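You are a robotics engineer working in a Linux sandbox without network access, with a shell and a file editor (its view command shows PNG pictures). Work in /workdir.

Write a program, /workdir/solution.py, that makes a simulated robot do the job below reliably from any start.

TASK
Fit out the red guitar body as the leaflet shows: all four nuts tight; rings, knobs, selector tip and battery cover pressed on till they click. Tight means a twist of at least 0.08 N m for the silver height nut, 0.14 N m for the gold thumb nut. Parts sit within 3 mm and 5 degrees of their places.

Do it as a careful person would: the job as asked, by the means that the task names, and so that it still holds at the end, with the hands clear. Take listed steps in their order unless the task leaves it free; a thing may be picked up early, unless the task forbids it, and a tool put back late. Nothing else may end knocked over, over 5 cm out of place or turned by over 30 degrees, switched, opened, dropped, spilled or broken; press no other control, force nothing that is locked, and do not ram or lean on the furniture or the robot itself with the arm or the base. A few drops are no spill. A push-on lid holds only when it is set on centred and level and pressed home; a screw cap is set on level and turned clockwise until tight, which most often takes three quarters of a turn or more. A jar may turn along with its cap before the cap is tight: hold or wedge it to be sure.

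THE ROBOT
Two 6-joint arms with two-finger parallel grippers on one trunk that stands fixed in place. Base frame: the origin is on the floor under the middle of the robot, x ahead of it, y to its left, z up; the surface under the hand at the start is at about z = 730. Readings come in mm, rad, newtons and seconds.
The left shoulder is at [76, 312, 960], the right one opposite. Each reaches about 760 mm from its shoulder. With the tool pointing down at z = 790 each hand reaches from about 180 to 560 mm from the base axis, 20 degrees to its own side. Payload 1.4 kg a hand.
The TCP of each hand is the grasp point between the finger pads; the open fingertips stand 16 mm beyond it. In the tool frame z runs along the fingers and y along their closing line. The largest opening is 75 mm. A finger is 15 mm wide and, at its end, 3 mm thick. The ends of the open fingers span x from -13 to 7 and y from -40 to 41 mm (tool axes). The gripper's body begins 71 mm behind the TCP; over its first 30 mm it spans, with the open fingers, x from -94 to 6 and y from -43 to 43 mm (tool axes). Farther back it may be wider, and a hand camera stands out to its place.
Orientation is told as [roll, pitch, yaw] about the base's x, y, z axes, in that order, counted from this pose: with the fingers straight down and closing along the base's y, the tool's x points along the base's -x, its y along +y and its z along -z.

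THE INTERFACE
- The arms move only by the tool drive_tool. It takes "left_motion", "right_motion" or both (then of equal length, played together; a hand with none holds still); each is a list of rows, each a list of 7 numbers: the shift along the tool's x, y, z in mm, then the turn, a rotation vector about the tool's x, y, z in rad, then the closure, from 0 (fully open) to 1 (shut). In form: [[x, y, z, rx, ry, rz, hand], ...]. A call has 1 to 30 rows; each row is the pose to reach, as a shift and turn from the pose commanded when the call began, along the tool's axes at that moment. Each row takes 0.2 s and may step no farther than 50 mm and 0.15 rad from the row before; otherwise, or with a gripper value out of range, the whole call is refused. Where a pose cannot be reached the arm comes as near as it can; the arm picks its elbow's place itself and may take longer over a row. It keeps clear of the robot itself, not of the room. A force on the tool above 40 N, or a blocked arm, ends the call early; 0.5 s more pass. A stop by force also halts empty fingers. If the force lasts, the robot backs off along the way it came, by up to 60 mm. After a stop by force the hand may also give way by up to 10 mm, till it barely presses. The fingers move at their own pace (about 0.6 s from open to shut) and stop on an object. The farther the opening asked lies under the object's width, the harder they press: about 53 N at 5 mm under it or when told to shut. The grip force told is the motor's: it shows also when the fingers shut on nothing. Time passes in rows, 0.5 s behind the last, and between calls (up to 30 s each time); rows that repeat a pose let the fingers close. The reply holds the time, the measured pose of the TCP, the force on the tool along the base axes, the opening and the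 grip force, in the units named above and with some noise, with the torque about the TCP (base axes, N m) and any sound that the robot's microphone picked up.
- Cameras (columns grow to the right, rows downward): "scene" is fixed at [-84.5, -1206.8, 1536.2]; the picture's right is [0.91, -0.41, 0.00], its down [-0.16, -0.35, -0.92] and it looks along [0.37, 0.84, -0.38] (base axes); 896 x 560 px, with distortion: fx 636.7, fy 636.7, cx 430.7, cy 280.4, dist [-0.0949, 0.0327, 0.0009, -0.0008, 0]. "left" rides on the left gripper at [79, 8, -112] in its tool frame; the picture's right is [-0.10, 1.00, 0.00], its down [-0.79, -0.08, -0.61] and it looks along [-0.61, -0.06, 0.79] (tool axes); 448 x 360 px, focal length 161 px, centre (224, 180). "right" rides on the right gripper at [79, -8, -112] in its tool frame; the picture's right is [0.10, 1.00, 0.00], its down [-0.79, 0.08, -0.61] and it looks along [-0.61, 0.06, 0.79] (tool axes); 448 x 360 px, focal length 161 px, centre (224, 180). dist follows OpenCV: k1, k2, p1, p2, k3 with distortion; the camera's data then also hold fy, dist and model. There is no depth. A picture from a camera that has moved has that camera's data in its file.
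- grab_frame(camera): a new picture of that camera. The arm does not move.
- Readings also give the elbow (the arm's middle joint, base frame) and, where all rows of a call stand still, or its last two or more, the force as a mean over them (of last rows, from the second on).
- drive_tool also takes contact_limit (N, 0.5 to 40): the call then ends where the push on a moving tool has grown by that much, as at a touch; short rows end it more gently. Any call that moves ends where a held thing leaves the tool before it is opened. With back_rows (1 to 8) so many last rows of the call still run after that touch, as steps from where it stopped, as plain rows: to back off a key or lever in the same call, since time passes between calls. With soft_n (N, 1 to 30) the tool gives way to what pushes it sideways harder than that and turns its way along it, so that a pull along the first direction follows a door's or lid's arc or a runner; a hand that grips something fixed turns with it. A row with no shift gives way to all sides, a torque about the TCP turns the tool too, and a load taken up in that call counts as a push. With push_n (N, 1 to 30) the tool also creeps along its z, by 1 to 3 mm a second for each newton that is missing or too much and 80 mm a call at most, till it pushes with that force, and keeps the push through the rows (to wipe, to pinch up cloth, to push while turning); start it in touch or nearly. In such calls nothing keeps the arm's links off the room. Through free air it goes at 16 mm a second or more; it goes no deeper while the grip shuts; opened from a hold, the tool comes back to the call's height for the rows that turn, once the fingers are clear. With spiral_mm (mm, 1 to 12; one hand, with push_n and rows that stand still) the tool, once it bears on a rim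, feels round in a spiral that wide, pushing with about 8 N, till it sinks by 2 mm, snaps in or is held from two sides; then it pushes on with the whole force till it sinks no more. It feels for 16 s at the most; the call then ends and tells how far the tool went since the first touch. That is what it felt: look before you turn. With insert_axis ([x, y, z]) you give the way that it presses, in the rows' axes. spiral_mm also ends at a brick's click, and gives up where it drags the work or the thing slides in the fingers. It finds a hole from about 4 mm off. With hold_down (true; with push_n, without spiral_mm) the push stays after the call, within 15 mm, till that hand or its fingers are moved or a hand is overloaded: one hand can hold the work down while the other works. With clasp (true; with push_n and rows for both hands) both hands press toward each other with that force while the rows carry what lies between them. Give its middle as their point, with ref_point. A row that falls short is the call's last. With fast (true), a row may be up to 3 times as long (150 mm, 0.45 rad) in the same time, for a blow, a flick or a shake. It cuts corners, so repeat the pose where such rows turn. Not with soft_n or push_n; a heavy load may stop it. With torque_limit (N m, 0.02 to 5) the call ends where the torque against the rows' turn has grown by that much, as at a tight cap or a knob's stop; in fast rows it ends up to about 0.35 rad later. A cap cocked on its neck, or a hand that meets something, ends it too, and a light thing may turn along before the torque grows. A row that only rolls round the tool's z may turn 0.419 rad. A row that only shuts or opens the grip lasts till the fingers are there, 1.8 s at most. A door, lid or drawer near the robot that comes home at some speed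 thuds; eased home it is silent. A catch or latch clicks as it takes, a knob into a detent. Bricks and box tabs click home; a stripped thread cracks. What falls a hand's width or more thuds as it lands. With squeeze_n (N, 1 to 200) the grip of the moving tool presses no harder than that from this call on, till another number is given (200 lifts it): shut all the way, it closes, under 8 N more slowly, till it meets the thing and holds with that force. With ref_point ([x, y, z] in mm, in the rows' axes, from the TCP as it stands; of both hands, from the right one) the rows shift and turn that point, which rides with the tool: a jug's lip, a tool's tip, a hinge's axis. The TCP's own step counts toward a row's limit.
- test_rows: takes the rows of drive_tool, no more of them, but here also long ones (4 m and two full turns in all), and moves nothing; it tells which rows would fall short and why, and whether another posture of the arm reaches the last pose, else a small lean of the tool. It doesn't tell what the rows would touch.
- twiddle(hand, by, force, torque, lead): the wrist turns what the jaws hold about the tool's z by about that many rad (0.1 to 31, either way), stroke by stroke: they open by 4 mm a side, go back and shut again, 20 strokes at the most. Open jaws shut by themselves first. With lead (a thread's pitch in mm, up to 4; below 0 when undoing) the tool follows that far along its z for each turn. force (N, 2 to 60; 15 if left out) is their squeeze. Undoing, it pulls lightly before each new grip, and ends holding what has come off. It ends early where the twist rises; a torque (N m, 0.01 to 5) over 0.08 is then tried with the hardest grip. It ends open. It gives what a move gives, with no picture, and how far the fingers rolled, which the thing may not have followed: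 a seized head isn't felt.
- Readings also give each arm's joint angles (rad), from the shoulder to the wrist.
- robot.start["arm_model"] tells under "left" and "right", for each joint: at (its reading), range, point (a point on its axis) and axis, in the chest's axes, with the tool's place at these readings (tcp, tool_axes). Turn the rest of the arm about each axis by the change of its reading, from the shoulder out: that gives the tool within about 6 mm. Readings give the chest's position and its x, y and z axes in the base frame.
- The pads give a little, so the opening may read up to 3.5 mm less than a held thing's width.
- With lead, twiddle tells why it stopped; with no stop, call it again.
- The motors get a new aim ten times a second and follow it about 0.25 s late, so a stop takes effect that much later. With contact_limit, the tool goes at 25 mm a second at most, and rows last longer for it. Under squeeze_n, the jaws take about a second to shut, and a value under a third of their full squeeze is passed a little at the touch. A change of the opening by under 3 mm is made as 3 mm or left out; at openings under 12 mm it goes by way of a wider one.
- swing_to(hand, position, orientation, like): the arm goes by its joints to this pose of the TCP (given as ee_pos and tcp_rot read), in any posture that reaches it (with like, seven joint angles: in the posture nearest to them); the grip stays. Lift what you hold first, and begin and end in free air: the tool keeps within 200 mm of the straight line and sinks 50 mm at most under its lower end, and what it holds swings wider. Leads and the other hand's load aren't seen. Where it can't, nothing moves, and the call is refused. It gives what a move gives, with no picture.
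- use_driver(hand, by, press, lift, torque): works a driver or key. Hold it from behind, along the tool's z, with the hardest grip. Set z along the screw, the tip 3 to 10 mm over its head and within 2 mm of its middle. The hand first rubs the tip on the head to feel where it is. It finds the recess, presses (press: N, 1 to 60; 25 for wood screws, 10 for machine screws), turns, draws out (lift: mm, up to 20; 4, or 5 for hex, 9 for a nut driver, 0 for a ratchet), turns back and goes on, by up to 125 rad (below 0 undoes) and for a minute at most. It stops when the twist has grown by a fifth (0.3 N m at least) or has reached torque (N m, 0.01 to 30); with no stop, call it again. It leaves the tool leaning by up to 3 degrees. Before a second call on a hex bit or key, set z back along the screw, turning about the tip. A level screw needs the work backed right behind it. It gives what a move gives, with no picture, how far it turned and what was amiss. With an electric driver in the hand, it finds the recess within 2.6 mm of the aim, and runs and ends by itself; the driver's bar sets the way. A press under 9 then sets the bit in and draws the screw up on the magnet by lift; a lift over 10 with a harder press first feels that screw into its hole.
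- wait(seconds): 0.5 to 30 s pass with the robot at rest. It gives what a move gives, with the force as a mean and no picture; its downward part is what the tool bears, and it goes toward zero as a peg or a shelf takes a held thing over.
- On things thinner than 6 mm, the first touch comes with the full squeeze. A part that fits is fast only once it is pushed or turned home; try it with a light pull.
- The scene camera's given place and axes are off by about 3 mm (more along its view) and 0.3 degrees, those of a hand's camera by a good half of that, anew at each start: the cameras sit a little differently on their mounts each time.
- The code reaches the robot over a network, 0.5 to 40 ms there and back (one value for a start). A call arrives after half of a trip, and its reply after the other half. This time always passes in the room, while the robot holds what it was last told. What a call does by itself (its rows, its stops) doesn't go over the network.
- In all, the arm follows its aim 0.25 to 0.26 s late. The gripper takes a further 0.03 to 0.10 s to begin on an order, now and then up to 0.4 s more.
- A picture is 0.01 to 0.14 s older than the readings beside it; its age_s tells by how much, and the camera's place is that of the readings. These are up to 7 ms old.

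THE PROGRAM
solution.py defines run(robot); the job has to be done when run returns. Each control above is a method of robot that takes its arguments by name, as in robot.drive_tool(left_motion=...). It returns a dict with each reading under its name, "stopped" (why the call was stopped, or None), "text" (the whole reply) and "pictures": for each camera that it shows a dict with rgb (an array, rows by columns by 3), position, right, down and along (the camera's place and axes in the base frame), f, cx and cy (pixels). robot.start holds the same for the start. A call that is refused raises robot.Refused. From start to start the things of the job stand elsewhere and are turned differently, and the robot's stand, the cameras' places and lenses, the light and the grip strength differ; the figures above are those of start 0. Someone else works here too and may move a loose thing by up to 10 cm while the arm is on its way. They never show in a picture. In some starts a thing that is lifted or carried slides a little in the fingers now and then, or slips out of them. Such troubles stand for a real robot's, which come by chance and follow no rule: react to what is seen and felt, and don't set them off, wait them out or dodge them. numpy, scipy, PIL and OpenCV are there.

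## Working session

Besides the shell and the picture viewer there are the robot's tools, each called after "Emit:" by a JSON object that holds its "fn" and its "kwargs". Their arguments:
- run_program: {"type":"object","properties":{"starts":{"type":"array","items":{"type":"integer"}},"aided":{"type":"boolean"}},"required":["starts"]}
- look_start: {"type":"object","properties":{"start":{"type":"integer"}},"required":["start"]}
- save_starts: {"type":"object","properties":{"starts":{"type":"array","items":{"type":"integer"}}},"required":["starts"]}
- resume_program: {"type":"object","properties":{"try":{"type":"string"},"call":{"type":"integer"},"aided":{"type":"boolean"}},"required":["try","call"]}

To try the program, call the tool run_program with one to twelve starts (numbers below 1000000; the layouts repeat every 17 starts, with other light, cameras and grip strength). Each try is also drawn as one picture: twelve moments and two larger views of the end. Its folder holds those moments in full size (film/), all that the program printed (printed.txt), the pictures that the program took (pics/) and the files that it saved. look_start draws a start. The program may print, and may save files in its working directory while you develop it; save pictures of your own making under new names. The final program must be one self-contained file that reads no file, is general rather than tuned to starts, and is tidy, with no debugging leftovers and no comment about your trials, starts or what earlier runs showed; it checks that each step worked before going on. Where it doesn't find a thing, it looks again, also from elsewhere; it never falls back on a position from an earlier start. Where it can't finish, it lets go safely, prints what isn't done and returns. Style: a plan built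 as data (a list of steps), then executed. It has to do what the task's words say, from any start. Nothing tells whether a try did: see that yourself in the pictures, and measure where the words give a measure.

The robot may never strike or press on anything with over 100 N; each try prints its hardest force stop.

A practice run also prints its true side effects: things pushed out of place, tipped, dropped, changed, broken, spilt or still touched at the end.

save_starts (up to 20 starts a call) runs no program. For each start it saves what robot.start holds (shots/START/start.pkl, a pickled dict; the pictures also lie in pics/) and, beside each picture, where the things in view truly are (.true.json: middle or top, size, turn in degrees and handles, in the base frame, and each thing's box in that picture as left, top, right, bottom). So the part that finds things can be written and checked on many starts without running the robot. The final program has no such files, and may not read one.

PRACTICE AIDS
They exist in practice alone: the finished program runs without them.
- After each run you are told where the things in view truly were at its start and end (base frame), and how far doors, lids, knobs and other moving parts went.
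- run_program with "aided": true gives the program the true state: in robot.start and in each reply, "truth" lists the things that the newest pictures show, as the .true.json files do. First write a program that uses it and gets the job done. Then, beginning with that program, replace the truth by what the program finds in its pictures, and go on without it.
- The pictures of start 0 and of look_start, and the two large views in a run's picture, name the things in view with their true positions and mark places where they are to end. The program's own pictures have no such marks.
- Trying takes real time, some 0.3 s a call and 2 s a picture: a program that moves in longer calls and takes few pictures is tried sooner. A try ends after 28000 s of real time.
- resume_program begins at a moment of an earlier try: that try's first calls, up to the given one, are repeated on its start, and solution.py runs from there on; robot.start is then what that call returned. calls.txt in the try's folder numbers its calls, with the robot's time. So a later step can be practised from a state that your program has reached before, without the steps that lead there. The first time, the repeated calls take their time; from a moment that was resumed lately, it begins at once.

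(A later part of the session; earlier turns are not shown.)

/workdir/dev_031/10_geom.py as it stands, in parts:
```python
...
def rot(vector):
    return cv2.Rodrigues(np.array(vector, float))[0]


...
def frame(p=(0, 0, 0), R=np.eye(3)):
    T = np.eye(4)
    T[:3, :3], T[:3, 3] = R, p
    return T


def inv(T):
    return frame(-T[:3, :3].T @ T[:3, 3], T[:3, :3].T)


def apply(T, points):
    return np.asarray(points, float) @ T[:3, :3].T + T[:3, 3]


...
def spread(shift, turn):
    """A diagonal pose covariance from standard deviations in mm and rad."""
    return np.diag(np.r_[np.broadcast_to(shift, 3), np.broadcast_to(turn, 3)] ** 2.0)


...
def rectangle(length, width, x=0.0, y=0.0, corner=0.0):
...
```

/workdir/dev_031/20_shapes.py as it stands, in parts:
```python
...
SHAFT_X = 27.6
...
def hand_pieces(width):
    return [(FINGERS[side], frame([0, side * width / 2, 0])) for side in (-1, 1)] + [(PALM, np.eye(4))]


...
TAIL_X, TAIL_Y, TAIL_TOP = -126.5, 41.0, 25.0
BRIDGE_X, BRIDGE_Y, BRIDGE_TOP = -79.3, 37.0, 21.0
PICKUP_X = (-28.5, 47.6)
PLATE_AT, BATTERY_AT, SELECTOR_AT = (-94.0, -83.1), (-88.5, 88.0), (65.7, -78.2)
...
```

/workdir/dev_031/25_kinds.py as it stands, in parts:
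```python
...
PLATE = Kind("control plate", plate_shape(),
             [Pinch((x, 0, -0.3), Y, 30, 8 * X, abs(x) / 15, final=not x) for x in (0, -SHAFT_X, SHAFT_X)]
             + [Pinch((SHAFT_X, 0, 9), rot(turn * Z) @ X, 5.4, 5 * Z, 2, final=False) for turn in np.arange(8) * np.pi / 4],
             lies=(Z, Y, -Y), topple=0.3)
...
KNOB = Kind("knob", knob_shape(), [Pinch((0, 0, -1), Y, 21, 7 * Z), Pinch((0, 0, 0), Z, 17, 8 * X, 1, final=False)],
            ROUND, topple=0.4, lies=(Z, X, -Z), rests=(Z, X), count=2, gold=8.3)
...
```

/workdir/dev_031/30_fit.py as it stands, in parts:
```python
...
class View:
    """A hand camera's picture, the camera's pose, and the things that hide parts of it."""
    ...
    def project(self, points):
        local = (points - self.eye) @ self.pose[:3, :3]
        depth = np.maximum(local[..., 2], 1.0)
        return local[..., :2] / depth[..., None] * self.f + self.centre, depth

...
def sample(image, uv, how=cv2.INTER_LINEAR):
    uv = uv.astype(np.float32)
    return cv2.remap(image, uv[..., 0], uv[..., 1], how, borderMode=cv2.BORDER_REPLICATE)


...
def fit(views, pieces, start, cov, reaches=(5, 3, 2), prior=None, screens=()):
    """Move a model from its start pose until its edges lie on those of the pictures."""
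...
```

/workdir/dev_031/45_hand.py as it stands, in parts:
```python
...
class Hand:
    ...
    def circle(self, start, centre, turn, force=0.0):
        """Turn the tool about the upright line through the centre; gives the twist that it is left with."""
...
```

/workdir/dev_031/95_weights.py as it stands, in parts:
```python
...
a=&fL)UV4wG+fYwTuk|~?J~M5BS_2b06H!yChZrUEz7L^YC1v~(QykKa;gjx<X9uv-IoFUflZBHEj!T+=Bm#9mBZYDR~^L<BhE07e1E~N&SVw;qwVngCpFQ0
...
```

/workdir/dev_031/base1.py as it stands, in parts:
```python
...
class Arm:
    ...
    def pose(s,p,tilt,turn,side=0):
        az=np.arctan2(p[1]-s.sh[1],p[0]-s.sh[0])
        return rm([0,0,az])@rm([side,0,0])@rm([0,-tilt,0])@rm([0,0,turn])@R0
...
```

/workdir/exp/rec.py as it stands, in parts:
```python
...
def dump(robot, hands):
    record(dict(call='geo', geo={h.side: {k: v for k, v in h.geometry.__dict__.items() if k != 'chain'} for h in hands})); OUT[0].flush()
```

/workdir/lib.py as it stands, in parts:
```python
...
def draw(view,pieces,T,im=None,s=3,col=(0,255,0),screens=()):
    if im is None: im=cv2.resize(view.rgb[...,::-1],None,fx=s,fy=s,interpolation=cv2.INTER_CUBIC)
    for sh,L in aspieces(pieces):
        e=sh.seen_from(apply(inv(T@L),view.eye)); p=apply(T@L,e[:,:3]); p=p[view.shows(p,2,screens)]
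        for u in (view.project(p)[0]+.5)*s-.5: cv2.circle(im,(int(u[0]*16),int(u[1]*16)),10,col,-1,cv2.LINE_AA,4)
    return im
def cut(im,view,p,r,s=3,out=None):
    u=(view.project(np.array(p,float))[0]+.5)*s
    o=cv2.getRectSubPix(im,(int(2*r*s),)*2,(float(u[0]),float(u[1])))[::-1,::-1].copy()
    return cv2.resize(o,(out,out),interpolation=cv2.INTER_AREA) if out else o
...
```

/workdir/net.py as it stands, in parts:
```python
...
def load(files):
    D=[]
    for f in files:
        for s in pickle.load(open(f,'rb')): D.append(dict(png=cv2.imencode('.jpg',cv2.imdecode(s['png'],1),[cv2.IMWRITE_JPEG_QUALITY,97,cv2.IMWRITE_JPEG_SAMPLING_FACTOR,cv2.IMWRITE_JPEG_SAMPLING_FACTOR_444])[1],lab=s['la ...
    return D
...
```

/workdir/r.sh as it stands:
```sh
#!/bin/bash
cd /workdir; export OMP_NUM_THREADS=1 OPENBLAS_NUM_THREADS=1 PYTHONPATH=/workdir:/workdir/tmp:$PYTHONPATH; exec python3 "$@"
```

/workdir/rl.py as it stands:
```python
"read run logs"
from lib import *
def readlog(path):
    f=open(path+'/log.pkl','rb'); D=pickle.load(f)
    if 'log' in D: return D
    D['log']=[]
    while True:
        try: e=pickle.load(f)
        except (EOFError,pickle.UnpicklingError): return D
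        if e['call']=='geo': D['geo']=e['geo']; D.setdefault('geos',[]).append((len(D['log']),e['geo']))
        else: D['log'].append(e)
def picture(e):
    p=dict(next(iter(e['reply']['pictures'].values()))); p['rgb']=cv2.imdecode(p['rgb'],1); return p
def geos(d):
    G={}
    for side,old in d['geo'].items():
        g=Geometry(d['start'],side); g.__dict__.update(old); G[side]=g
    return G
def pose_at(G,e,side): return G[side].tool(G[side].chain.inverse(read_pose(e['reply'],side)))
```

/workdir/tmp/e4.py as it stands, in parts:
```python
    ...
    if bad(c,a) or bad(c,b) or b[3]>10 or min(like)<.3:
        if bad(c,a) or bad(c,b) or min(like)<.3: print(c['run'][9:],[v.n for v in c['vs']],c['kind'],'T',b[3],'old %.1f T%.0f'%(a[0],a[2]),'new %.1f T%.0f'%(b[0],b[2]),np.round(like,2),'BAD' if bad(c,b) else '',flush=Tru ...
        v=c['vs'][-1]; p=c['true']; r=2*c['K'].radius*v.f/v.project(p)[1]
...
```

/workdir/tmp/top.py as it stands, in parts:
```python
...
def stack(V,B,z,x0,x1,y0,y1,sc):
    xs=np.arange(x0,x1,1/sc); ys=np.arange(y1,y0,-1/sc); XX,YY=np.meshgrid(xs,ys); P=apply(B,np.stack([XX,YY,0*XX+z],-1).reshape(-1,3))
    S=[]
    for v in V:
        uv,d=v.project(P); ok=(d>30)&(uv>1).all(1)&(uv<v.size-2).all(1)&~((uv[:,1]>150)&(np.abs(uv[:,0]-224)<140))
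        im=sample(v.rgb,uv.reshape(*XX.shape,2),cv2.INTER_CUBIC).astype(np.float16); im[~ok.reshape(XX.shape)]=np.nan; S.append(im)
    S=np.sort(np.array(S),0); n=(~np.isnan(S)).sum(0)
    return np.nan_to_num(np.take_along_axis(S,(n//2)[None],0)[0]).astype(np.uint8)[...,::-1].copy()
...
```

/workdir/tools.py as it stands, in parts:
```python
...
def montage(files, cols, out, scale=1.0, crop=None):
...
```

```bash
cd /workdir && sed -n 110,162p dev/20_shapes.py; python3 - <<'E'
import json,glob
f=sorted(glob.glob('/workdir/shots/*/pics/*scene*.true.json'))[:1]
print(f)
d=json.load(open(f[0]))
print(type(d), len(d))
it = d if isinstance(d,list) else d.get('things',d)
for t in it: print(str(t)[:200])
E
```

```text
PLATE_AT, BATTERY_AT, SELECTOR_AT = (-94.0, -83.1), (-88.5, 88.0), (65.7, -78.2)


def pocket_shapes():
    """Each pocket's rim, and the hollow under it."""
    def pocket(rim, depth, *hollows):
        hollow = Shape()
        for outline in hollows or [rim]:
            hollow.prism(outline, -depth, 1, weight=0)
        return Shape(3).mark(rim, 0, rim=True), hollow
    corner = np.array([[49.5, 27.4], [21.2, 27.4], [21.2, 48]]) / 2
    half = np.vstack([corner, corner[::-1] * [-1, 1]])
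    return {"silver pickup": pocket(rectangle(38.9, 70.9, PICKUP_X[0]), 14),
            "black pickup": pocket(rectangle(38.9, 70.9, PICKUP_X[1]), 14),
            "plate": pocket(rectangle(79.2, 21.7, *PLATE_AT), 17),
            "battery": pocket(np.vstack([half, -half]) + BATTERY_AT, 22.5,
                              rectangle(49.5, 27.4, *BATTERY_AT), rectangle(21.2, 48, *BATTERY_AT)),
            "selector": pocket(circle(9.5, *SELECTOR_AT, 16), 18)}


class Body(Shape):
    """The guitar body, which hides what lies behind it or in it, except through its pockets."""

    def __init__(self):
        super().__init__()
        x, y = OUTLINE.T
        for part in (x <= -30, (x >= -35) & (x <= 50), (x >= 30) & (y > 0), (x >= 40) & (x <= 107) & (y < 95)):
            self.prism(OUTLINE[part], BOARD_Z - BODY_Z, -0.5, weight=0)

    def blocks(self, points, eye):
        hidden = super().blocks(points, eye)
        under = points[hidden]
        crossing = under + (eye - under) * (-under[:, 2:] / (eye[2] - under[:, 2:]))
        hidden[hidden] = np.min([hollow.gap(crossing) for hollow in HOLLOWS], 0) > 0
        return hidden


def posts_shape():
    shape = Shape(2)
    for x, y, top in ((TAIL_X, TAIL_Y, TAIL_TOP), (BRIDGE_X, BRIDGE_Y, BRIDGE_TOP)):
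        for side in (-1, 1):
            shape.lathe((2.2, 0), (2.2, top - 1.5), (1, top), x=x, y=side * y)
    return shape


POCKETS = {name: rim for name, (rim, _) in pocket_shapes().items()}
HOLLOWS = [hollow for _, hollow in pocket_shapes().values()]
BODY, POSTS = Body(), posts_shape()
BODY_PLAY = spread([1.5, 1.5, 0.05], [1e-4, 1e-4, 0.008])  # how far the body shifts between its pegs
BOARD_MARKS = [(Shape(10).mark(BOARD, BOARD_Z - BODY_Z, weight=0.7), np.eye(4))]
LEAFLET = Shape().solid((rectangle(2 * LEAFLET_X, 100, 0, LEAFLET_Y + 50), TABLE_Z - BODY_Z),
                        (rectangle(2 * LEAFLET_X, 10, 0, LEAFLET_Y + 95), 280), weight=0)
FIXTURES = [(BODY, np.eye(4)), (LEAFLET, np.eye(4))]
['/workdir/shots/0/pics/000_scene.true.json']
<class 'dict'> 2
{'name': 'black guitar pickup', 'centre': [332.0, 353.0, 755.0], 'size': [38.0, 70.0, 26.0], 'yaw': -177.0, 'tilt': 0, 'foot_top_z': [742.0, 768.0], 'box': [329, 310, 350, 331]}
{'name': 'silver guitar pickup', 'centre': [409.0, 438.0, 743.0], 'size': [38.0, 70.0, 26.0], 'yaw': 92.0, 'tilt': 0, 'foot_top_z': [730.0, 756.0], 'box': [343, 300, 370, 314]}
{'name': 'silver guitar bridge', 'centre': [599.0, 220.0, 747.0], 'size': [14.0, 92.0, 10.0], 'yaw': -90.0, 'tilt': 0, 'foot_top_z': [742.0, 752.0], 'box': [431, 323, 448, 329]}
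{'name': 'gold tailpiece', 'centre': [346.0, -18.0, 748.0], 'size': [18.0, 102.0, 13.0], 'yaw': -7.0, 'tilt': 0, 'foot_top_z': [742.0, 755.0], 'box': [383, 373, 401, 402]}
{'name': 'silver control plate', 'centre': [375.0, -382.0, 758.0], 'size': [92.0, 30.0, 33.0], 'yaw': 134.0, 'tilt': 0, 'foot_top_z': [742.0, 775.0], 'box': [451, 465, 503, 490]}
{'name': 'pickup selector', 'centre': [353.0, -203.0, 763.0], 'size': [32.0, 32.0, 42.0], 'yaw': -30.0, 'tilt': 0, 'foot_top_z': [742.0, 784.0], 'box': [418, 416, 434, 435]}
{'name': 'blue preamp battery', 'centre': [486.0, -418.0, 750.0], 'size': [48.0, 26.0, 17.0], 'yaw': -76.0, 'tilt': 0, 'foot_top_z': [742.0, 759.0], 'box': [523, 463, 551, 487]}
{'name': 'cream pickup ring', 'centre': [628.0, 413.0, 746.0], 'size': [52.0, 92.0, 8.0], 'yaw': 149.0, 'tilt': 0, 'foot_top_z': [742.0, 750.0], 'box': [418, 291, 439, 306]}
{'name': 'cream pickup ring', 'centre': [658.0, 287.0, 747.0], 'size': [52.0, 92.0, 8.0], 'yaw': 76.0, 'tilt': 1, 'foot_top_z': [742.0, 751.0], 'box': [438, 309, 448, 319]}
{'name': 'silver height nut', 'centre': [518.0, 433.0, 734.0], 'size': [20.0, 20.0, 8.0], 'yaw': 175.0, 'tilt': 0, 'foot_top_z': [730.0, 738.0]}
{'name': 'gold thumb nut', 'centre': [522.0, 346.0, 748.0], 'size': [21.0, 21.0, 12.0], 'yaw': -32.0, 'tilt': 0, 'foot_top_z': [742.0, 754.0], 'box': [401, 309, 408, 316]}
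{'name': 'silver height nut', 'centre': [387.0, 263.0, 746.0], 'size': [20.0, 20.0, 8.0], 'yaw': -177.0, 'tilt': 0, 'foot_top_z': [742.0, 750.0], 'box': [365, 331, 373, 336]}
{'name': 'gold thumb nut', 'centre': [351.0, 221.0, 748.0], 'size': [21.0, 21.0, 12.0], 'yaw': 82.0, 'tilt': 0, 'foot_top_z': [742.0, 754.0], 'box': [357, 339, 365, 346]}
{'name': 'black control knob', 'centre': [541.0, -206.0, 750.0], 'size': [21.0, 21.0, 17.0], 'yaw': 105.0, 'tilt': 0, 'foot_top_z': [742.0, 759.0], 'box': [501, 404, 511, 415]}
{'name': 'black control knob', 'centre': [637.0, -293.0, 750.0], 'size': [21.0, 21.0, 17.0], 'yaw': -141.0, 'tilt': 0, 'foot_top_z': [742.0, 759.0], 'box': [561, 415, 571, 426]}
{'name': 'orange selector tip', 'centre': [439.0, -293.0, 748.0], 'size': [12.0, 12.0, 19.0], 'yaw': 162.0, 'tilt': 89, 'foot_top_z': [740.0, 757.0], 'box': [479, 440, 487, 449]}
```

View /workdir/runs/031_start145/film.png

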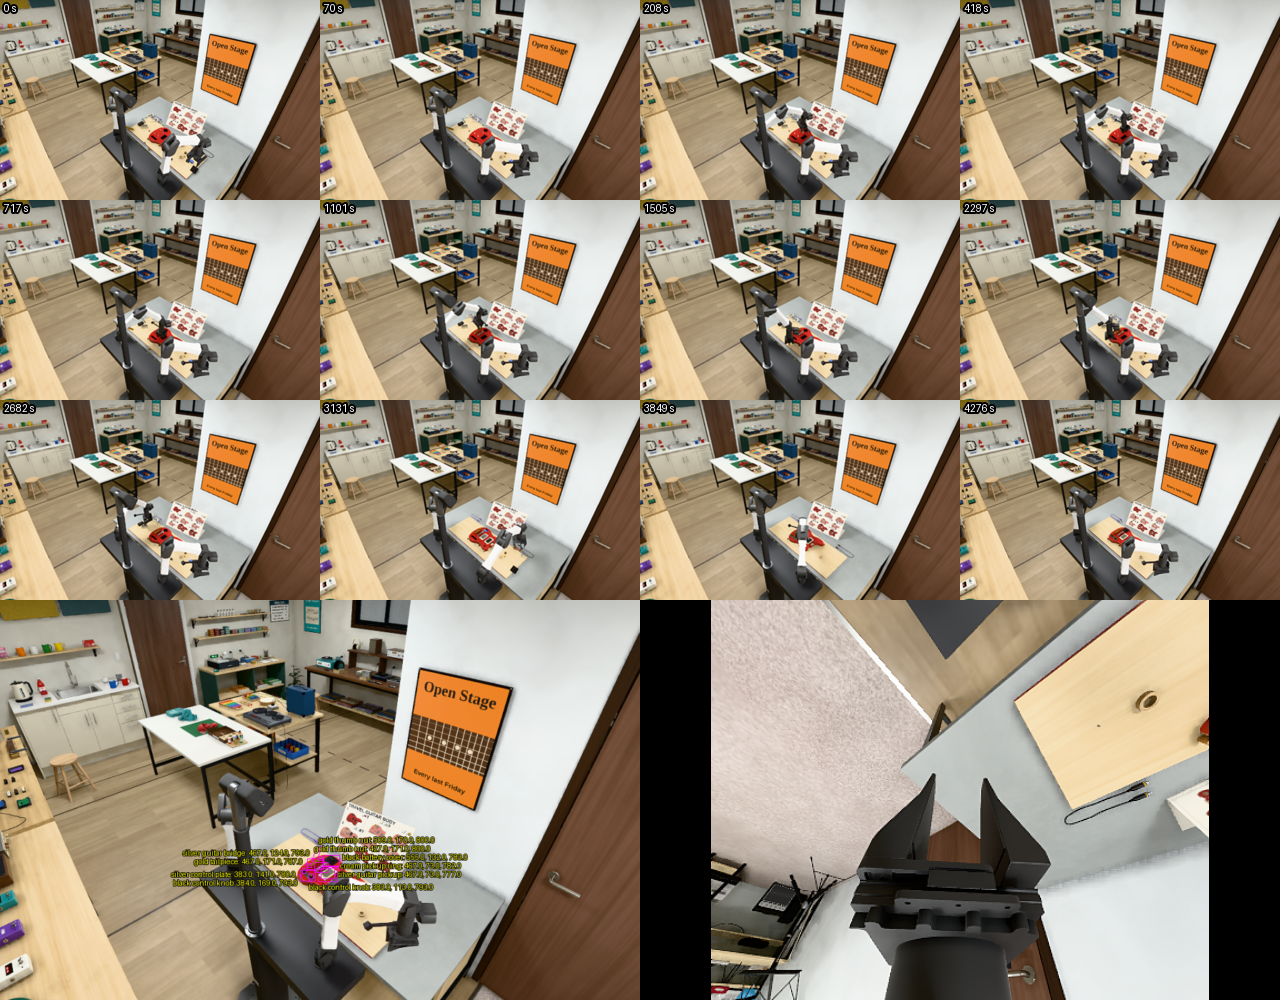

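```bash
cd /workdir && python3 - <<'E'
import json,glob
d=json.load(open('/workdir/shots/0/pics/000_scene.true.json'))
for k,v in d.items(): print(k, str(v)[:200] if k!='things' else [t['name'] for t in v][16:])
E
cat > tmp/fin.py <<'E'
"fin.py RUN: final part poses in the frame that best fits the posts' parts"
from rl import *
import glob
NOM={'silver height nut':[(BRIDGE_X,BRIDGE_Y),(BRIDGE_X,-BRIDGE_Y)],'gold thumb nut':[(TAIL_X,TAIL_Y),(TAIL_X,-TAIL_Y)],'gold tailpiece':[(TAIL_X,0)],'silver guitar bridge':[(BRIDGE_X,0)],
 'silver guitar pickup':[(PICKUP_X[0],0)],'black guitar pickup':[(PICKUP_X[1],0)],'blue preamp battery':[BATTERY_AT],'pickup selector':[SELECTOR_AT],'silver control plate':[PLATE_AT],'black battery cover':[BATTERY_AT]}
for f in sorted(glob.glob('runs/%s_start*'%sys.argv[1])):
    d=readlog('/workdir/'+f); last={}
    for e in d['log']:
        if e['call']=='grab_frame' and e['reply'].get('truth'):
            ts=e['reply']['truth']; b=[t for t in ts if 'body' in t['name']]
            if b:
                for n in NOM:
                    x=[t for t in ts if t['name']==n]
                    if x: last[n]=(x,b[0])
    out=[]
    for n in ('silver guitar pickup','black guitar pickup','blue preamp battery','pickup selector','silver control plate','black battery cover','gold tailpiece','silver guitar bridge'):
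        if n in last:
            (t,),b=last[n]; p=(rot(-np.radians(b['yaw'])*Z)@(np.array(t['centre'])-b['centre']))[:2]+[1.35,.9]-NOM[n][0]
            out.append('%s %+.1f %+.1f y%+d'%(n.split()[-1][:4],*p,(t['yaw']-b['yaw']+90)%180-90 if 'sel' not in n else 0))
    print(f[-3:],' | '.join(out))
E
./r.sh tmp/fin.py 031; ./r.sh tmp/fin.py 030
```

```text
time_s 0.0
things []
137 
138 pick -356.1 -111.1 y+64 | pick -457.2 -22.1 y-31 | batt +303.9 -283.1 y-22 | sele +310.7 +28.1 y+0 | plat +415.4 +230.0 y-87 | cove +467.9 -241.1 y+27 | tail -0.2 -1.1 y+0 | brid -1.4 -1.1 y+0
139 pick -1.1 -0.6 y+0 | pick -0.2 -0.3 y+1 | batt -1.7 -1.7 y+0 | sele +0.1 -0.8 y+0 | plat +0.8 -0.7 y-1 | cove -0.7 -0.7 y+1 | tail -1.1 -0.4 y+0 | brid -1.3 -0.5 y+0
140 pick -1.1 -1.1 y+0 | pick -1.2 -1.1 y+0 | batt -1.2 -1.1 y-1 | sele -0.4 -0.9 y+0 | plat +505.4 +3.0 y-17 | cove +1.8 +11.9 y+1 | tail -1.2 -1.1 y+0 | brid +2.7 +159.9 y+87
143 pick -0.1 -0.6 y+0 | pick -1.2 -0.3 y+0 | batt -0.6 -2.7 y-1 | sele +0.1 -0.8 y+0 | plat +0.8 -0.7 y+2 | cove +0.3 -0.6 y+0 | tail -1.1 -0.4 y+0 | brid -0.3 -0.5 y+0
144 pick -0.1 -0.6 y+1 | batt +431.8 -255.2 y+67 | sele +146.6 -86.2 y+0 | plat +425.2 +208.8 y-31 | cove +320.1 -43.1 y-68 | tail -1.1 -0.4 y-1 | brid -1.4 +0.5 y+0
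145 pick -0.1 +0.4 y+0 | pick -0.2 -0.3 y+0 | batt -1.7 -1.7 y+0 | sele +1.0 +0.2 y+0 | plat -1.2 -0.7 y+1 | cove -0.7 -0.7 y+1 | tail -0.1 -1.3 y+0 | brid -0.3 -0.5 y+1
146 pick -258.1 -44.1 y-3 | pick -404.2 -7.1 y+88 | batt +323.9 -264.1 y+76 | sele +300.7 -43.9 y+0 | plat +530.4 +60.0 y-58 | cove +511.9 -1.1 y-90 | tail -135.1 -177.1 y+65 | brid -156.4 +91.9 y-1
149 
150 
151 pick -487.2 -103.1 y-2 | batt +314.9 -206.1 y+88 | sele +287.7 -55.9 y+0 | plat +421.4 +160.0 y+69 | cove +511.9 -34.1 y+56 | tail -102.2 -30.1 y+0 | brid -195.3 +42.9 y-19
152 
119 
120 pick -1.2 -0.6 y+0 | pick -0.3 +0.1 y+1 | batt -1.7 -0.5 y+0 | sele -0.7 +1.0 y+0 | plat +1.9 -0.4 y+0 | cove -1.6 +0.5 y+1 | tail -0.2 +0.1 y+0 | brid -1.4 -0.7 y+0
121 pick -0.1 +0.9 y+0 | pick -0.2 -0.1 y+0 | batt -1.2 -1.1 y+0 | sele +0.6 +0.1 y+0 | plat -0.7 -1.0 y+0 | cove -0.2 -0.1 y+0 | tail -0.2 -1.1 y-1 | brid -0.4 -1.1 y+1
122 pick -267.7 -27.3 y+80 | pick -478.0 -16.6 y-64 | batt +302.1 +15.6 y+42 | sele +208.0 +119.9 y+0 | plat +370.5 +250.8 y+66 | cove +480.7 -75.3 y+52 | tail -0.1 -1.3 y-1 | brid -1.3 -1.5 y+1
124 pick -1.1 +0.9 y+0 | pick -0.2 -1.1 y+0 | batt -0.2 +0.9 y-1 | sele -0.4 -0.9 y+0 | plat +0.3 +0.0 y+0 | cove -0.2 +0.9 y+0 | tail -1.2 -0.1 y-1 | brid -1.4 +0.9 y-1
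125 pick -415.1 -152.1 y+10 | pick -357.2 -33.1 y-1 | batt +385.9 -60.1 y+14 | sele +241.7 +29.1 y+0 | plat +405.4 +242.0 y-77 | cove +491.9 -0.1 y-73 | tail +162.8 -197.1 y+72 | brid -307.3 -45.1 y-35
126 pick -1.1 -0.6 y+0 | pick -0.2 -0.3 y+0 | batt +320.4 -230.1 y+87 | sele +248.3 +100.6 y+0 | plat +522.8 +6.4 y-47 | cove +407.9 -204.6 y-88 | tail -0.1 -1.3 y-1 | brid -0.3 -1.5 y+1
127 pick -0.1 -0.6 y-1 | pick -0.2 -0.3 y+0 | batt +1.3 +0.4 y-1 | sele +0.0 +0.2 y+0 | plat -1.2 +0.3 y-1 | cove +321.1 -43.1 y-68 | tail -0.1 -0.3 y-1 | brid -0.3 -0.5 y+0
128 pick -1.1 -0.6 y+0 | pick -1.2 -0.3 y+0 | batt -1.7 -0.7 y+0 | cove +510.9 -142.8 y-81 | tail -1.1 -1.4 y-1 | brid -1.3 -0.5 y+0
129 pick +0.9 -0.6 y+0 | pick +0.8 -1.3 y+0 | batt +1.3 -1.6 y+0 | sele +0.0 +0.2 y+0 | plat -0.2 +0.3 y-1 | cove -0.7 +1.3 y+1 | tail -1.1 -0.4 y+0 | brid -1.3 -0.5 y+0
130 pick -0.1 -0.1 y+1 | pick -0.2 -1.1 y-1 | batt -1.2 -0.1 y+0 | sele -0.4 -0.9 y+0 | plat +0.3 +0.0 y+0 | cove -0.2 -0.1 y+0 | tail -0.2 +0.9 y-1 | brid -1.4 -0.1 y+0
131 pick -1.1 -1.1 y+0 | pick -1.2 -1.1 y+0 | batt -1.2 -1.1 y+0 | sele -2.4 -0.9 y+0 | plat -2.7 +0.0 y-1 | cove -1.2 -1.1 y-1 | tail -1.2 -0.1 y+0 | brid -1.4 -0.1 y+0
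```

```bash
cd /workdir && cat dev/30_fit.py; cat tmp/ld.py; cat rl.py | head -60
```

```text
# ---------------------------------------------------------------- fitting shapes to pictures


class View:
    """A hand camera's picture, the camera's pose, and the things that hide parts of it."""

    def __init__(self, picture, pose, screens=()):
        self.rgb = np.ascontiguousarray(picture["rgb"])
        self.pixels = self.rgb.astype(np.float32)
        self.f = picture["f"]
        self.centre = np.array([picture["cx"], picture["cy"]]) - 0.5
        self.size = np.array(self.rgb.shape[1::-1])
        self.pose, self.screens, self.tensors = pose, list(screens), {}

    @property
    def eye(self):
        return self.pose[:3, 3]

    def labels(self):
        return recognise(self.rgb)

    def gold(self):
        """How much each spot of the labels has the colour of gold."""
        r, g, b = cv2.resize(self.pixels, None, fx=0.5, fy=0.5, interpolation=cv2.INTER_AREA).transpose(2, 0, 1)
        return np.clip((0.62 - (b + 8) / (g + 1)) / 0.2, 0, 1)

    def slopes(self, blur):
        """The structure tensor of the colours (xx, xy, yy), smoothed over so many pixels."""
        if blur not in self.tensors:
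            dx, dy = (cv2.Sobel(self.pixels, -1, i, 1 - i, scale=0.125) for i in (1, 0))
            tensor = np.dstack([(dx * dx).sum(2), (dx * dy).sum(2), (dy * dy).sum(2)])
            size = np.sqrt(tensor[..., :1] + tensor[..., 2:])
            ridge = (size / (cv2.dilate(size, np.ones((3, 3), np.uint8))[..., None] + 1e-3)) ** 2
            self.tensors[blur] = cv2.GaussianBlur(tensor * (ridge / (size + 12)) ** 2, (0, 0), blur)
        return self.tensors[blur]

    def move(self, change):
        """Correct the camera's pose, and with it that of the hand."""
        self.pose, self.tool = change @ self.pose, change @ self.tool
        self.screens = [(shape, change @ T) for shape, T in self.screens]

    def project(self, points):
        local = (points - self.eye) @ self.pose[:3, :3]
        depth = np.maximum(local[..., 2], 1.0)
        return local[..., :2] / depth[..., None] * self.f + self.centre, depth

    def rays(self, uv):
        xy = (np.asarray(uv, float) - self.centre) / self.f
        return unit(np.concatenate([xy, np.ones_like(xy[..., :1])], -1) @ self.pose[:3, :3].T)

    def shows(self, points, margin=2, screens=(), owners=None):
        """Which points are in the picture and not behind a screen, other than the shape that they belong to."""
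        uv, depth = self.project(points)
        ok = (depth > 20) & (uv > margin).all(1) & (uv < self.size - 1 - margin).all(1)
        for shape, T in [*self.screens, *screens]:
            ask, back = ok & np.not_equal(owners, shape), inv(T)
            if ask.any():
                ok[ask] = ~shape.blocks(apply(back, points[ask]), apply(back, self.eye))
        return ok


def sample(image, uv, how=cv2.INTER_LINEAR):
    uv = uv.astype(np.float32)
    return cv2.remap(image, uv[..., 0], uv[..., 1], how, borderMode=cv2.BORDER_REPLICATE)


def edge_evidence(view, pieces, T, reach, screens=()):
    """Look across each visible model edge for colour steps.

    pieces are (shape, pose in the model's frame). Gives the edge points, the derivative of
    their offset (px) by the model's twist, their weights, and the offsets and strengths
    of the three best steps at each.
    """
    rows, owners = [], []
    for shape, local in pieces:
        pose = T @ local
        e = shape.seen_from(apply(inv(pose), view.eye))
        rows.append(np.c_[apply(pose, e[:, :3]), e[:, 3:6] @ pose[:3, :3].T, e[:, 13:]])
        owners += [shape] * len(e)
    e = np.vstack(rows)
    e = e[view.shows(e[:, :3], 2, screens, np.array(owners, object))]
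    if len(e) < 3:
        return None
    points = e[:, :3]
    uv, depth = view.project(points)
    along = view.project(points + 0.1 * e[:, 3:6])[0] - uv
    weight = e[:, 6] * np.minimum(np.linalg.norm(along, axis=1) * 10, 1.5)
    along = unit(along)
    normal = np.c_[-along[:, 1], along[:, 0]]
    steps = np.arange(-reach - 1.5, reach + 1.6, 0.5)
    line = uv[:, None] + steps[:, None] * normal[:, None]
    profile = sum(sample(view.pixels, line + s * along[:, None], cv2.INTER_CUBIC)
                  for s in (-0.8, 0, 0.8)) / 3
    change = profile[:, 3:] - profile[:, :-3]
    steps = (steps[3:] + steps[:-3]) / 2
    size = np.where(e[:, 7:] > 0, np.maximum(change[..., 0], 0) * 1.5, np.linalg.norm(change, axis=2))
    before, middle, after = size[:, :-2], size[:, 1:-1], size[:, 2:]
    peak = np.where((middle > before) & (middle >= after), middle, 0)
    offset = steps[1:-1] + 0.25 * np.clip((after - before) / (2 * middle - before - after + 1e-3), -1, 1)
    near_best = cv2.dilate(size, np.ones((1, 11), np.uint8))[:, 1:-1]
    strength = peak ** 2 / (peak ** 2 + 18 ** 2) * np.minimum(1.6 * peak / (near_best + 1e-3), 1) ** 2
    best = np.argsort(-strength * np.exp(-0.5 * (offset / reach) ** 2), 1)[:, :3]
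    pull = np.c_[normal * view.f, -((uv - view.centre) * normal).sum(1)] / depth[:, None]
    pull = pull @ view.pose[:3, :3].T
    slope = np.c_[pull, cross(points - T[:3, 3], pull)]
    return points, slope, weight, np.take_along_axis(offset, best, 1), np.take_along_axis(strength, best, 1)


@dataclass
class Fit:
    pose: np.ndarray
    information: np.ndarray  # what the pictures alone tell of the pose
    score: float = 0.0  # the share of the visible edges that were found
    amount: float = 0.0  # how much edge was visible

    @property
    def found(self):
        return self.score * self.amount


def fit(views, pieces, start, cov, reaches=(5, 3, 2), prior=None, screens=()):
    """Move a model from its start pose until its edges lie on those of the pictures."""
    if isinstance(pieces, Shape):
        pieces = [(pieces, np.eye(4))]
    prior = start if prior is None else prior
    stiffness = np.linalg.inv(cov)
    result = Fit(start, np.zeros((6, 6)))
    for reach in reaches:
        found = [edge_evidence(view, pieces, result.pose, reach, screens) for view in views]
        found = [f for f in found if f is not None]
        if not found:
            break
        _, slope, weight, offset, strength = (np.concatenate(part) for part in zip(*found))
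        home, step = twist_to(result.pose, prior), np.zeros(6)
        for sigma in np.geomspace(0.55 * reach, max(0.2 * reach, 0.6), 6):
            match = strength * np.exp(-0.5 * ((offset - (slope @ step)[:, None]) / sigma) ** 2)
            share = match / (match.sum(1, keepdims=True) + 0.1)
            trust = weight / max(sigma, 0.8) ** 2
            information = slope.T @ (slope * (trust * share.sum(1))[:, None])
            wish = slope.T @ (trust * (share * offset).sum(1))
            step = np.linalg.solve(information + stiffness, wish + stiffness @ home)
        match = strength * np.exp(-0.5 * ((offset - (slope @ step)[:, None]) / 0.7) ** 2)
        result = Fit(nudge(result.pose, step), information, weight @ match.max(1) / weight.sum(), weight.sum())
    return result

"ld.py RUN:call .. : picture with the old (red) and the new (green) hold"
from rl import *
ims=[]
for a in sys.argv[1:]:
    run,n=a.split(':'); n=int(n); d=readlog('/workdir/runs/'+run); pic=None
    for e in d['log']:
        if e['call']=='grab_frame': pic=e
        if e.get('tag')=='load' and pic['n']==n: break
    kind=next(k for k in KINDS if k.name==e['kind']); v=View(picture(pic),e['view'])
    side=pic['args']['camera']; G=geos(d)[side]; tool=e['view']@inv(G.mount); hold=inv(tool)@e['pose']
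    old=frame(hold[:3,3]-e['twist'][:3],rot(-e['twist'][3:])@hold[:3,:3])
    im=cv2.resize(v.rgb[...,::-1],None,fx=5,fy=5,interpolation=cv2.INTER_CUBIC); r=max(22,kind.radius*1.5)
    ims.append(cut(im,v,e['pose'][:3,3],r,5,330))
    ims.append(cut(draw(v,kind.shape,tool@old,im.copy(),5,(0,0,255)),v,e['pose'][:3,3],r,5,330))
    ims.append(cut(draw(v,kind.shape,e['pose'],im.copy(),5),v,e['pose'][:3,3],r,5,330))
    print(a,[ (t['name'],t['centre'],t.get('tilt')) for t in pic['reply']['truth'] if e['kind'].split()[-1] in t['name'] and t['centre'][2]>770])
montage(ims,3,'tmp/a.png')
"read run logs"
from lib import *
def readlog(path):
    f=open(path+'/log.pkl','rb'); D=pickle.load(f)
    if 'log' in D: return D
    D['log']=[]
    while True:
        try: e=pickle.load(f)
        except (EOFError,pickle.UnpicklingError): return D
        if e['call']=='geo': D['geo']=e['geo']; D.setdefault('geos',[]).append((len(D['log']),e['geo']))
        else: D['log'].append(e)
def picture(e):
    p=dict(next(iter(e['reply']['pictures'].values()))); p['rgb']=cv2.imdecode(p['rgb'],1); return p
def geos(d):
    G={}
    for side,old in d['geo'].items():
        g=Geometry(d['start'],side); g.__dict__.update(old); G[side]=g
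    return G
def pose_at(G,e,side): return G[side].tool(G[side].chain.inverse(read_pose(e['reply'],side)))
```

```bash
cd /workdir && cat > tmp/bs.py <<'E'
"gather the refit_base cases on the plate"
from rl import *
import glob
out=[]
for f in sorted(glob.glob('runs/03[01]_start*')):
    d=readlog('/workdir/'+f); step=None; pic=None; G=geos(d); load=None; knob=0; stored=None; width={}
    for e in d['log']:
        if e.get('tag')=='say' and not e['text'].startswith(' '):
            step=e['text'].split(' t ')[0]; knob+=step=='knob'; cnt=0
        for side in G:
            if 'reply' in e and side+'_width' in e['reply']: width[side]=e['reply'][side+'_width']
        if e['call']=='grab_frame': pic=e
        if e.get('tag')=='load': load=e
        if e.get('tag')=='fit' and e['kind']=='control plate':
            if step=='control plate': stored=e['pose']
            elif step=='knob':
                cnt+=1
                if cnt>4 and cnt%5: continue
                side=pic['args']['camera']; tr={t['name']:t for t in pic['reply']['truth']}
                out.append(dict(run=f[5:],n=pic['n'],pic=picture(pic),view=e['view'],pose=e['pose'],score=e['score'],stored=stored,knob=knob,load=load['pose'],tool=e['view']@inv(G[side].mount),width=width[side],truth=tr))
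pickle.dump(out,open('data/base_cases.pkl','wb')); print(len(out))
E
./r.sh tmp/bs.py; cat > tmp/bs2.py <<'E'
from rl import *
C=pickle.load(open('data/base_cases.pkl','rb'))
def mk(c):
    v=View(c['pic'],c['view'],[(sh,c['tool']@l) for sh,l in hand_pieces(c['width'])]+[(KNOB.shape,c['load'])]); v.tool=c['tool']; return v
ims=[]
for c in [c for c in C if c['run']=='031_start145'][::2][:9]:
    v=mk(c); im=cv2.resize(v.rgb[...,::-1],None,fx=5,fy=5,interpolation=cv2.INTER_CUBIC)
    ims.append(cut(draw(v,PLATE.shape,c['pose'],im.copy(),5),v,c['pose'][:3,3],70,5,440)); print(c['n'],c['knob'],c['stored'][:3,3],c['pose'][:3,3],c['truth'].get('silver control plate',{}).get('centre'))
montage(ims,3,'tmp/a.png')
E
./r.sh tmp/bs2.py
```

```text
154
1700 1 [-93.53 -83.36   2.32] [-93.74 -83.23   1.96] [384.0, 139.0, 780.0]
1709 1 [-93.53 -83.36   2.32] [-94.01 -83.25   1.84] [384.0, 139.0, 780.0]
1741 2 [-93.53 -83.36   2.32] [-93.4  -83.44   2.63] [384.0, 141.0, 780.0]
1757 2 [-93.53 -83.36   2.32] [-93.34 -83.31   2.25] [384.0, 141.0, 780.0]
1795 2 [-93.53 -83.36   2.32] [-93.5  -83.35   2.37] [384.0, 141.0, 780.0]
1866 2 [-93.53 -83.36   2.32] [-93.29 -83.46   2.66] [384.0, 141.0, 780.0]
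```

View /workdir/tmp/a.png

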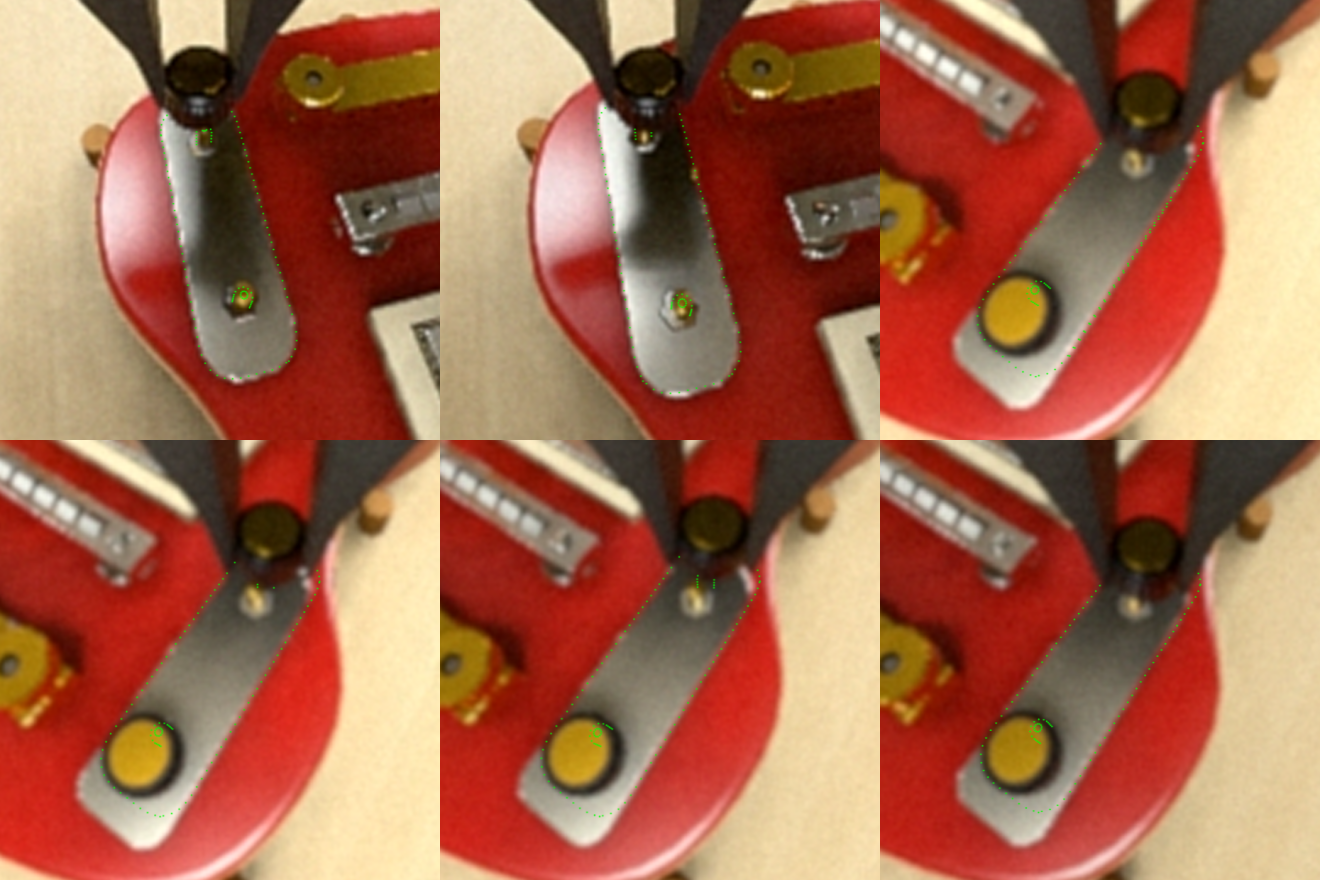

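```bash
cd /workdir && cat > tmp/bs3.py <<'E'
from rl import *
C=pickle.load(open('data/base_cases.pkl','rb'))
def mk(c):
    v=View(c['pic'],c['view'],[(sh,c['tool']@l) for sh,l in hand_pieces(c['width'])]+[(KNOB.shape,c['load'])]); v.tool=c['tool']; return v
ims=[]
for c in C:
    if c['stored'] is None: continue
    v=mk(c); home=c['stored']; cov=spread([1.3,1.3,.5],[.004,.004,.02]); 
    aim=1 if c['load'][0,3]>home[0,3] else -1
    scr=[(KNOB.shape,frame(home[:3,3]*[1,1,0]+[-aim*SHAFT_X,0,15]))]*(c['knob']==2)
    R=[fit([v],PLATE.shape,frame([x,0,0])@home,cov,(3,2,2),screens=scr) for x in (0,-3,3,-6,6)]
    val=[r.found*np.exp(-.5*((r.pose[0,3]-home[0,3])/25)**2) for r in R]; b=R[int(np.argmax(val))]
    if abs(b.pose[0,3]-c['pose'][0,3])>1.2:
        print(c['run'],c['n'],c['knob'],'old %.1f'%(c['pose'][0,3]-home[0,3]),' '.join('%.1f:%.0f/%.2f'%(r.pose[0,3]-home[0,3],r.found,r.score) for r in R))
        im=cv2.resize(v.rgb[...,::-1],None,fx=5,fy=5,interpolation=cv2.INTER_CUBIC)
        if len(ims)<20: ims.append(cut(draw(v,PLATE.shape,b.pose,im.copy(),5),v,b.pose[:3,3],70,5,300))
montage(ims,5,'tmp/a.png')
E
./r.sh tmp/bs3.py
```

```text
030_start126 1784 2 old 0.1 0.1:57/0.66 -0.0:58/0.66 2.4:60/0.70 -4.8:45/0.47 6.5:43/0.52
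030_start126 2017 2 old -1.1 -1.1:54/0.65 -1.4:53/0.65 3.3:64/0.70 -6.3:51/0.66 3.4:64/0.69
030_start126 2077 2 old -0.5 -0.5:51/0.75 -0.9:50/0.75 2.8:57/0.85 -5.9:44/0.71 3.0:57/0.85
030_start126 2107 2 old -0.2 -0.2:52/0.77 -0.7:51/0.76 3.3:56/0.82 -7.0:44/0.71 3.3:58/0.85
030_start126 2135 2 old -0.4 -0.5:53/0.80 -1.9:53/0.79 3.2:60/0.87 -2.5:53/0.78 3.4:60/0.86
030_start126 2230 2 old 0.7 0.7:63/0.60 -1.6:64/0.59 0.9:62/0.58 -1.9:65/0.58 3.9:55/0.52
030_start126 2268 2 old 1.4 1.4:64/0.63 -0.6:64/0.62 1.6:64/0.63 -6.9:52/0.47 5.5:57/0.55
030_start126 2629 2 old -1.8 -1.8:76/0.62 -2.1:74/0.62 3.4:76/0.58 -2.5:71/0.61 3.6:76/0.58
030_start129 2344 1 old -0.6 -0.7:77/0.65 -0.8:78/0.66 1.7:76/0.65 -6.5:58/0.48 1.8:79/0.66
030_start131 1250 2 old 1.0 1.2:72/0.65 0.3:71/0.64 5.0:73/0.65 -7.7:62/0.53 5.1:73/0.66
030_start131 1252 2 old 1.2 1.3:61/0.62 0.8:61/0.62 5.2:63/0.61 -7.5:56/0.54 5.5:64/0.60
030_start131 1257 2 old 2.6 2.9:60/0.60 -0.1:56/0.58 4.6:62/0.61 -8.1:54/0.53 5.4:65/0.63
030_start131 1263 2 old 3.8 3.9:62/0.60 0.8:57/0.56 5.3:64/0.61 -8.0:55/0.53 5.6:65/0.62
031_start139 1617 2 old 0.1 0.1:116/0.73 -2.0:117/0.73 2.1:115/0.71 -7.3:106/0.69 5.9:104/0.63
031_start139 1619 2 old -0.5 -0.5:114/0.69 -2.7:111/0.70 2.7:115/0.68 -7.6:99/0.68 6.4:97/0.58
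031_start139 1624 2 old -0.1 -0.0:110/0.66 -2.5:115/0.71 1.9:115/0.71 -4.7:104/0.67 5.2:100/0.60
031_start145 1737 2 old -0.0 0.0:71/0.70 -4.6:72/0.67 2.9:70/0.70 -8.7:91/0.73 3.2:70/0.70
031_start145 1741 2 old 0.1 0.1:73/0.70 -5.9:78/0.68 2.7:71/0.70 -8.5:94/0.72 5.1:66/0.67
031_start145 1750 2 old 0.3 0.4:55/0.66 -4.4:58/0.62 2.7:54/0.68 -8.3:74/0.69 3.6:50/0.64
031_start145 1757 2 old 0.2 0.2:55/0.67 -4.6:57/0.58 2.8:52/0.66 -8.3:73/0.69 3.8:50/0.65
031_start145 1764 2 old 0.2 0.2:52/0.66 -3.4:50/0.60 2.8:51/0.67 -8.5:73/0.69 5.3:47/0.62
031_start145 1795 2 old 0.0 0.0:53/0.61 -4.5:57/0.58 3.0:51/0.63 -7.9:74/0.70 6.0:48/0.62
031_start145 1830 2 old 0.1 0.2:51/0.65 -4.6:53/0.61 3.0:49/0.64 -8.5:70/0.68 5.9:46/0.62
031_start145 1866 2 old 0.2 0.2:49/0.64 -3.5:45/0.57 2.7:49/0.66 -8.9:61/0.64 2.9:48/0.66
031_start149 1360 1 old 0.4 0.4:62/0.68 -0.4:62/0.68 2.5:63/0.71 -7.0:50/0.49 3.0:62/0.71
031_start150 1440 1 old 0.2 0.2:54/0.62 -2.6:63/0.66 0.4:55/0.63 -2.7:63/0.66 4.0:45/0.56
031_start150 1442 1 old 0.1 0.0:41/0.66 -2.4:45/0.67 0.3:41/0.66 -2.6:48/0.67 4.3:29/0.49
031_start151 1365 2 old -0.2 -0.3:73/0.71 -0.6:73/0.71 -0.0:72/0.71 -1.5:74/0.72 1.9:68/0.67
031_start152 1345 1 old -1.2 -1.0:80/0.57 -1.5:80/0.57 0.3:83/0.59 -2.8:82/0.59 6.4:71/0.49
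```

View /workdir/tmp/a.png

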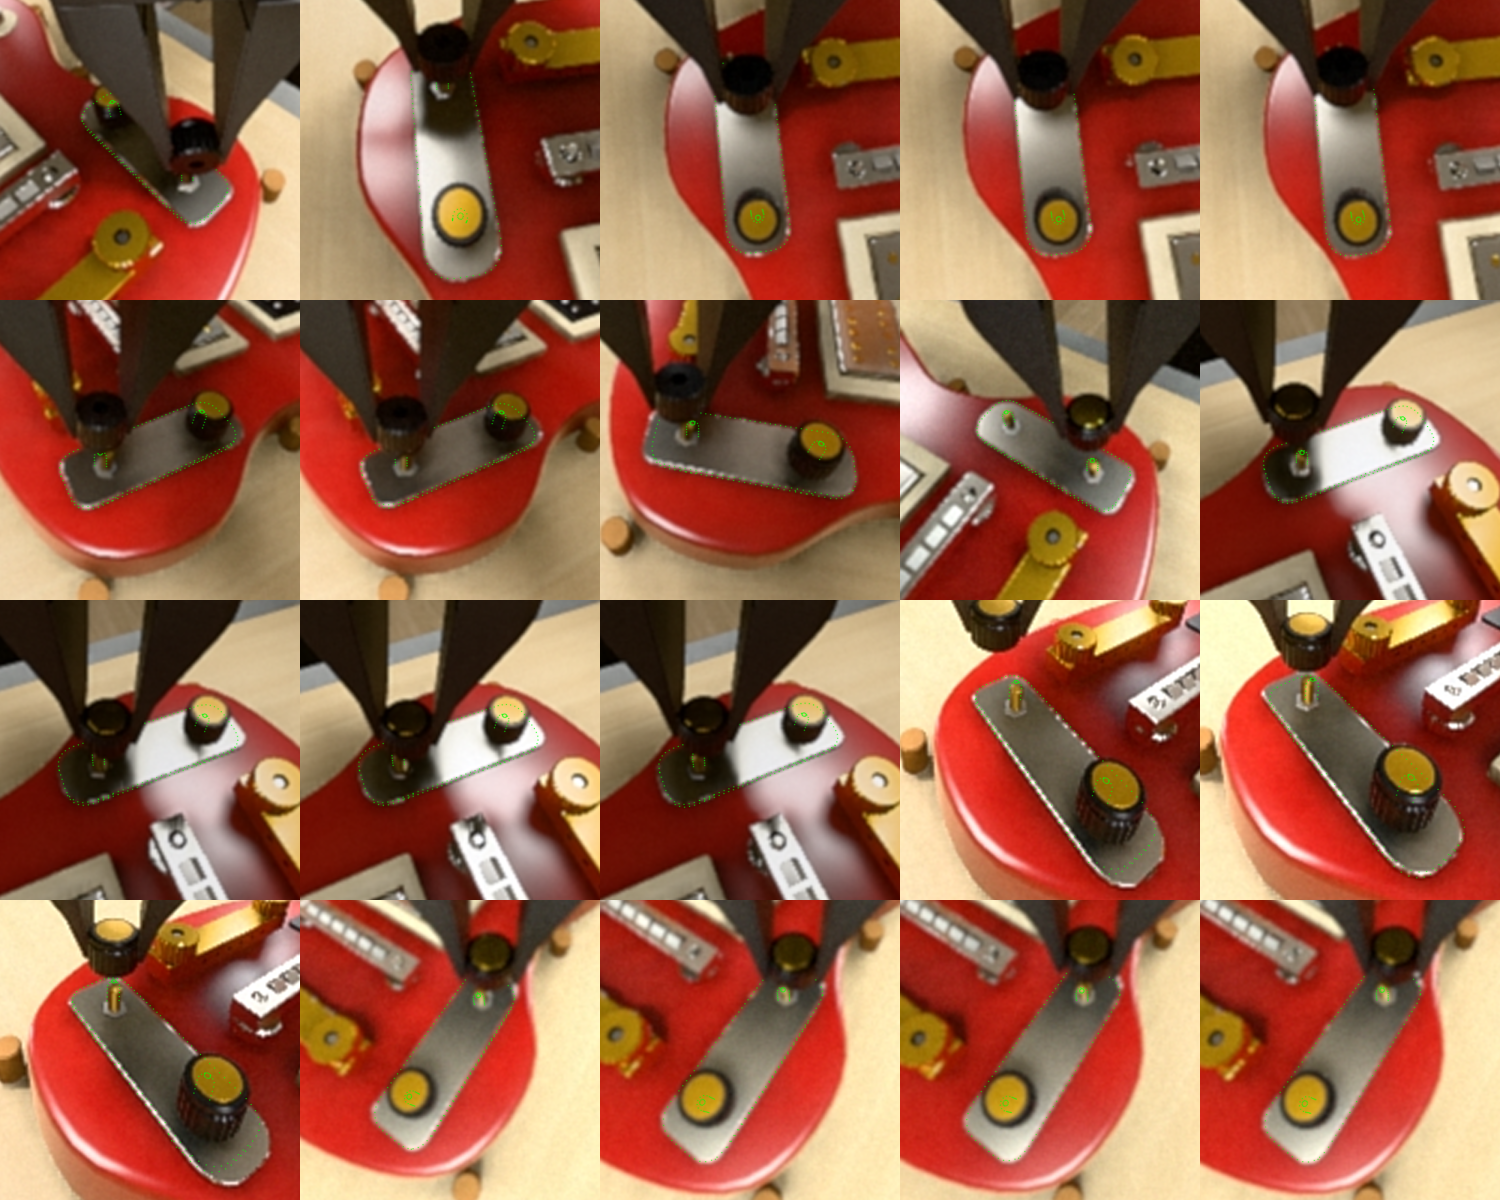

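```bash
cd /workdir && cat > tmp/pl.py <<'E'
"rectified views of the plate"
from rl import *
import glob
ims=[]
for f in sorted(glob.glob('runs/031_start*')):
    d=readlog('/workdir/'+f); step=None; pic=None; k=0
    for e in d['log']:
        if e.get('tag')=='say' and not e['text'].startswith(' '): step=e['text'].split(' t ')[0]
        if e['call']=='grab_frame': pic=e
        if e.get('tag')=='fit' and e['kind']=='control plate' and step=='control plate' and k<1:
            k+=1; v=View(picture(pic),e['view']); t=[t for t in pic['reply']['truth'] if 'plate' in t['name']]
            xy=np.stack(np.meshgrid(np.arange(-56,56,.25),np.arange(24,-24,-.25)),-1)
            P=frame(e['pose'][:3,3],rot(np.arctan2(e['pose'][1,0]*e['pose'][0,0],e['pose'][0,0]**2)*Z))
            uv=v.project(apply(P,np.dstack([xy,np.full(xy.shape[:2],1.3)]).reshape(-1,3)))[0].reshape(*xy.shape)
            im=sample(v.rgb,uv,cv2.INTER_CUBIC)[...,::-1].copy(); cv2.putText(im,f[-3:]+' y%s'%(t[0]['yaw'] if t else '?'),(2,14),0,.5,(0,255,255),1)
            for x,y in rectangle(92,30,corner=9): cv2.circle(im,(int((x+56)*4),int((24-y)*4)),1,(0,255,0),-1)
            ims.append(im)
while len(ims)%3: ims.append(ims[0]*0)
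cv2.imwrite('tmp/a.png',np.vstack([np.hstack(ims[i:i+3]) for i in range(0,len(ims),3)]))
E
./r.sh tmp/pl.py
```

```text
(no output)
```

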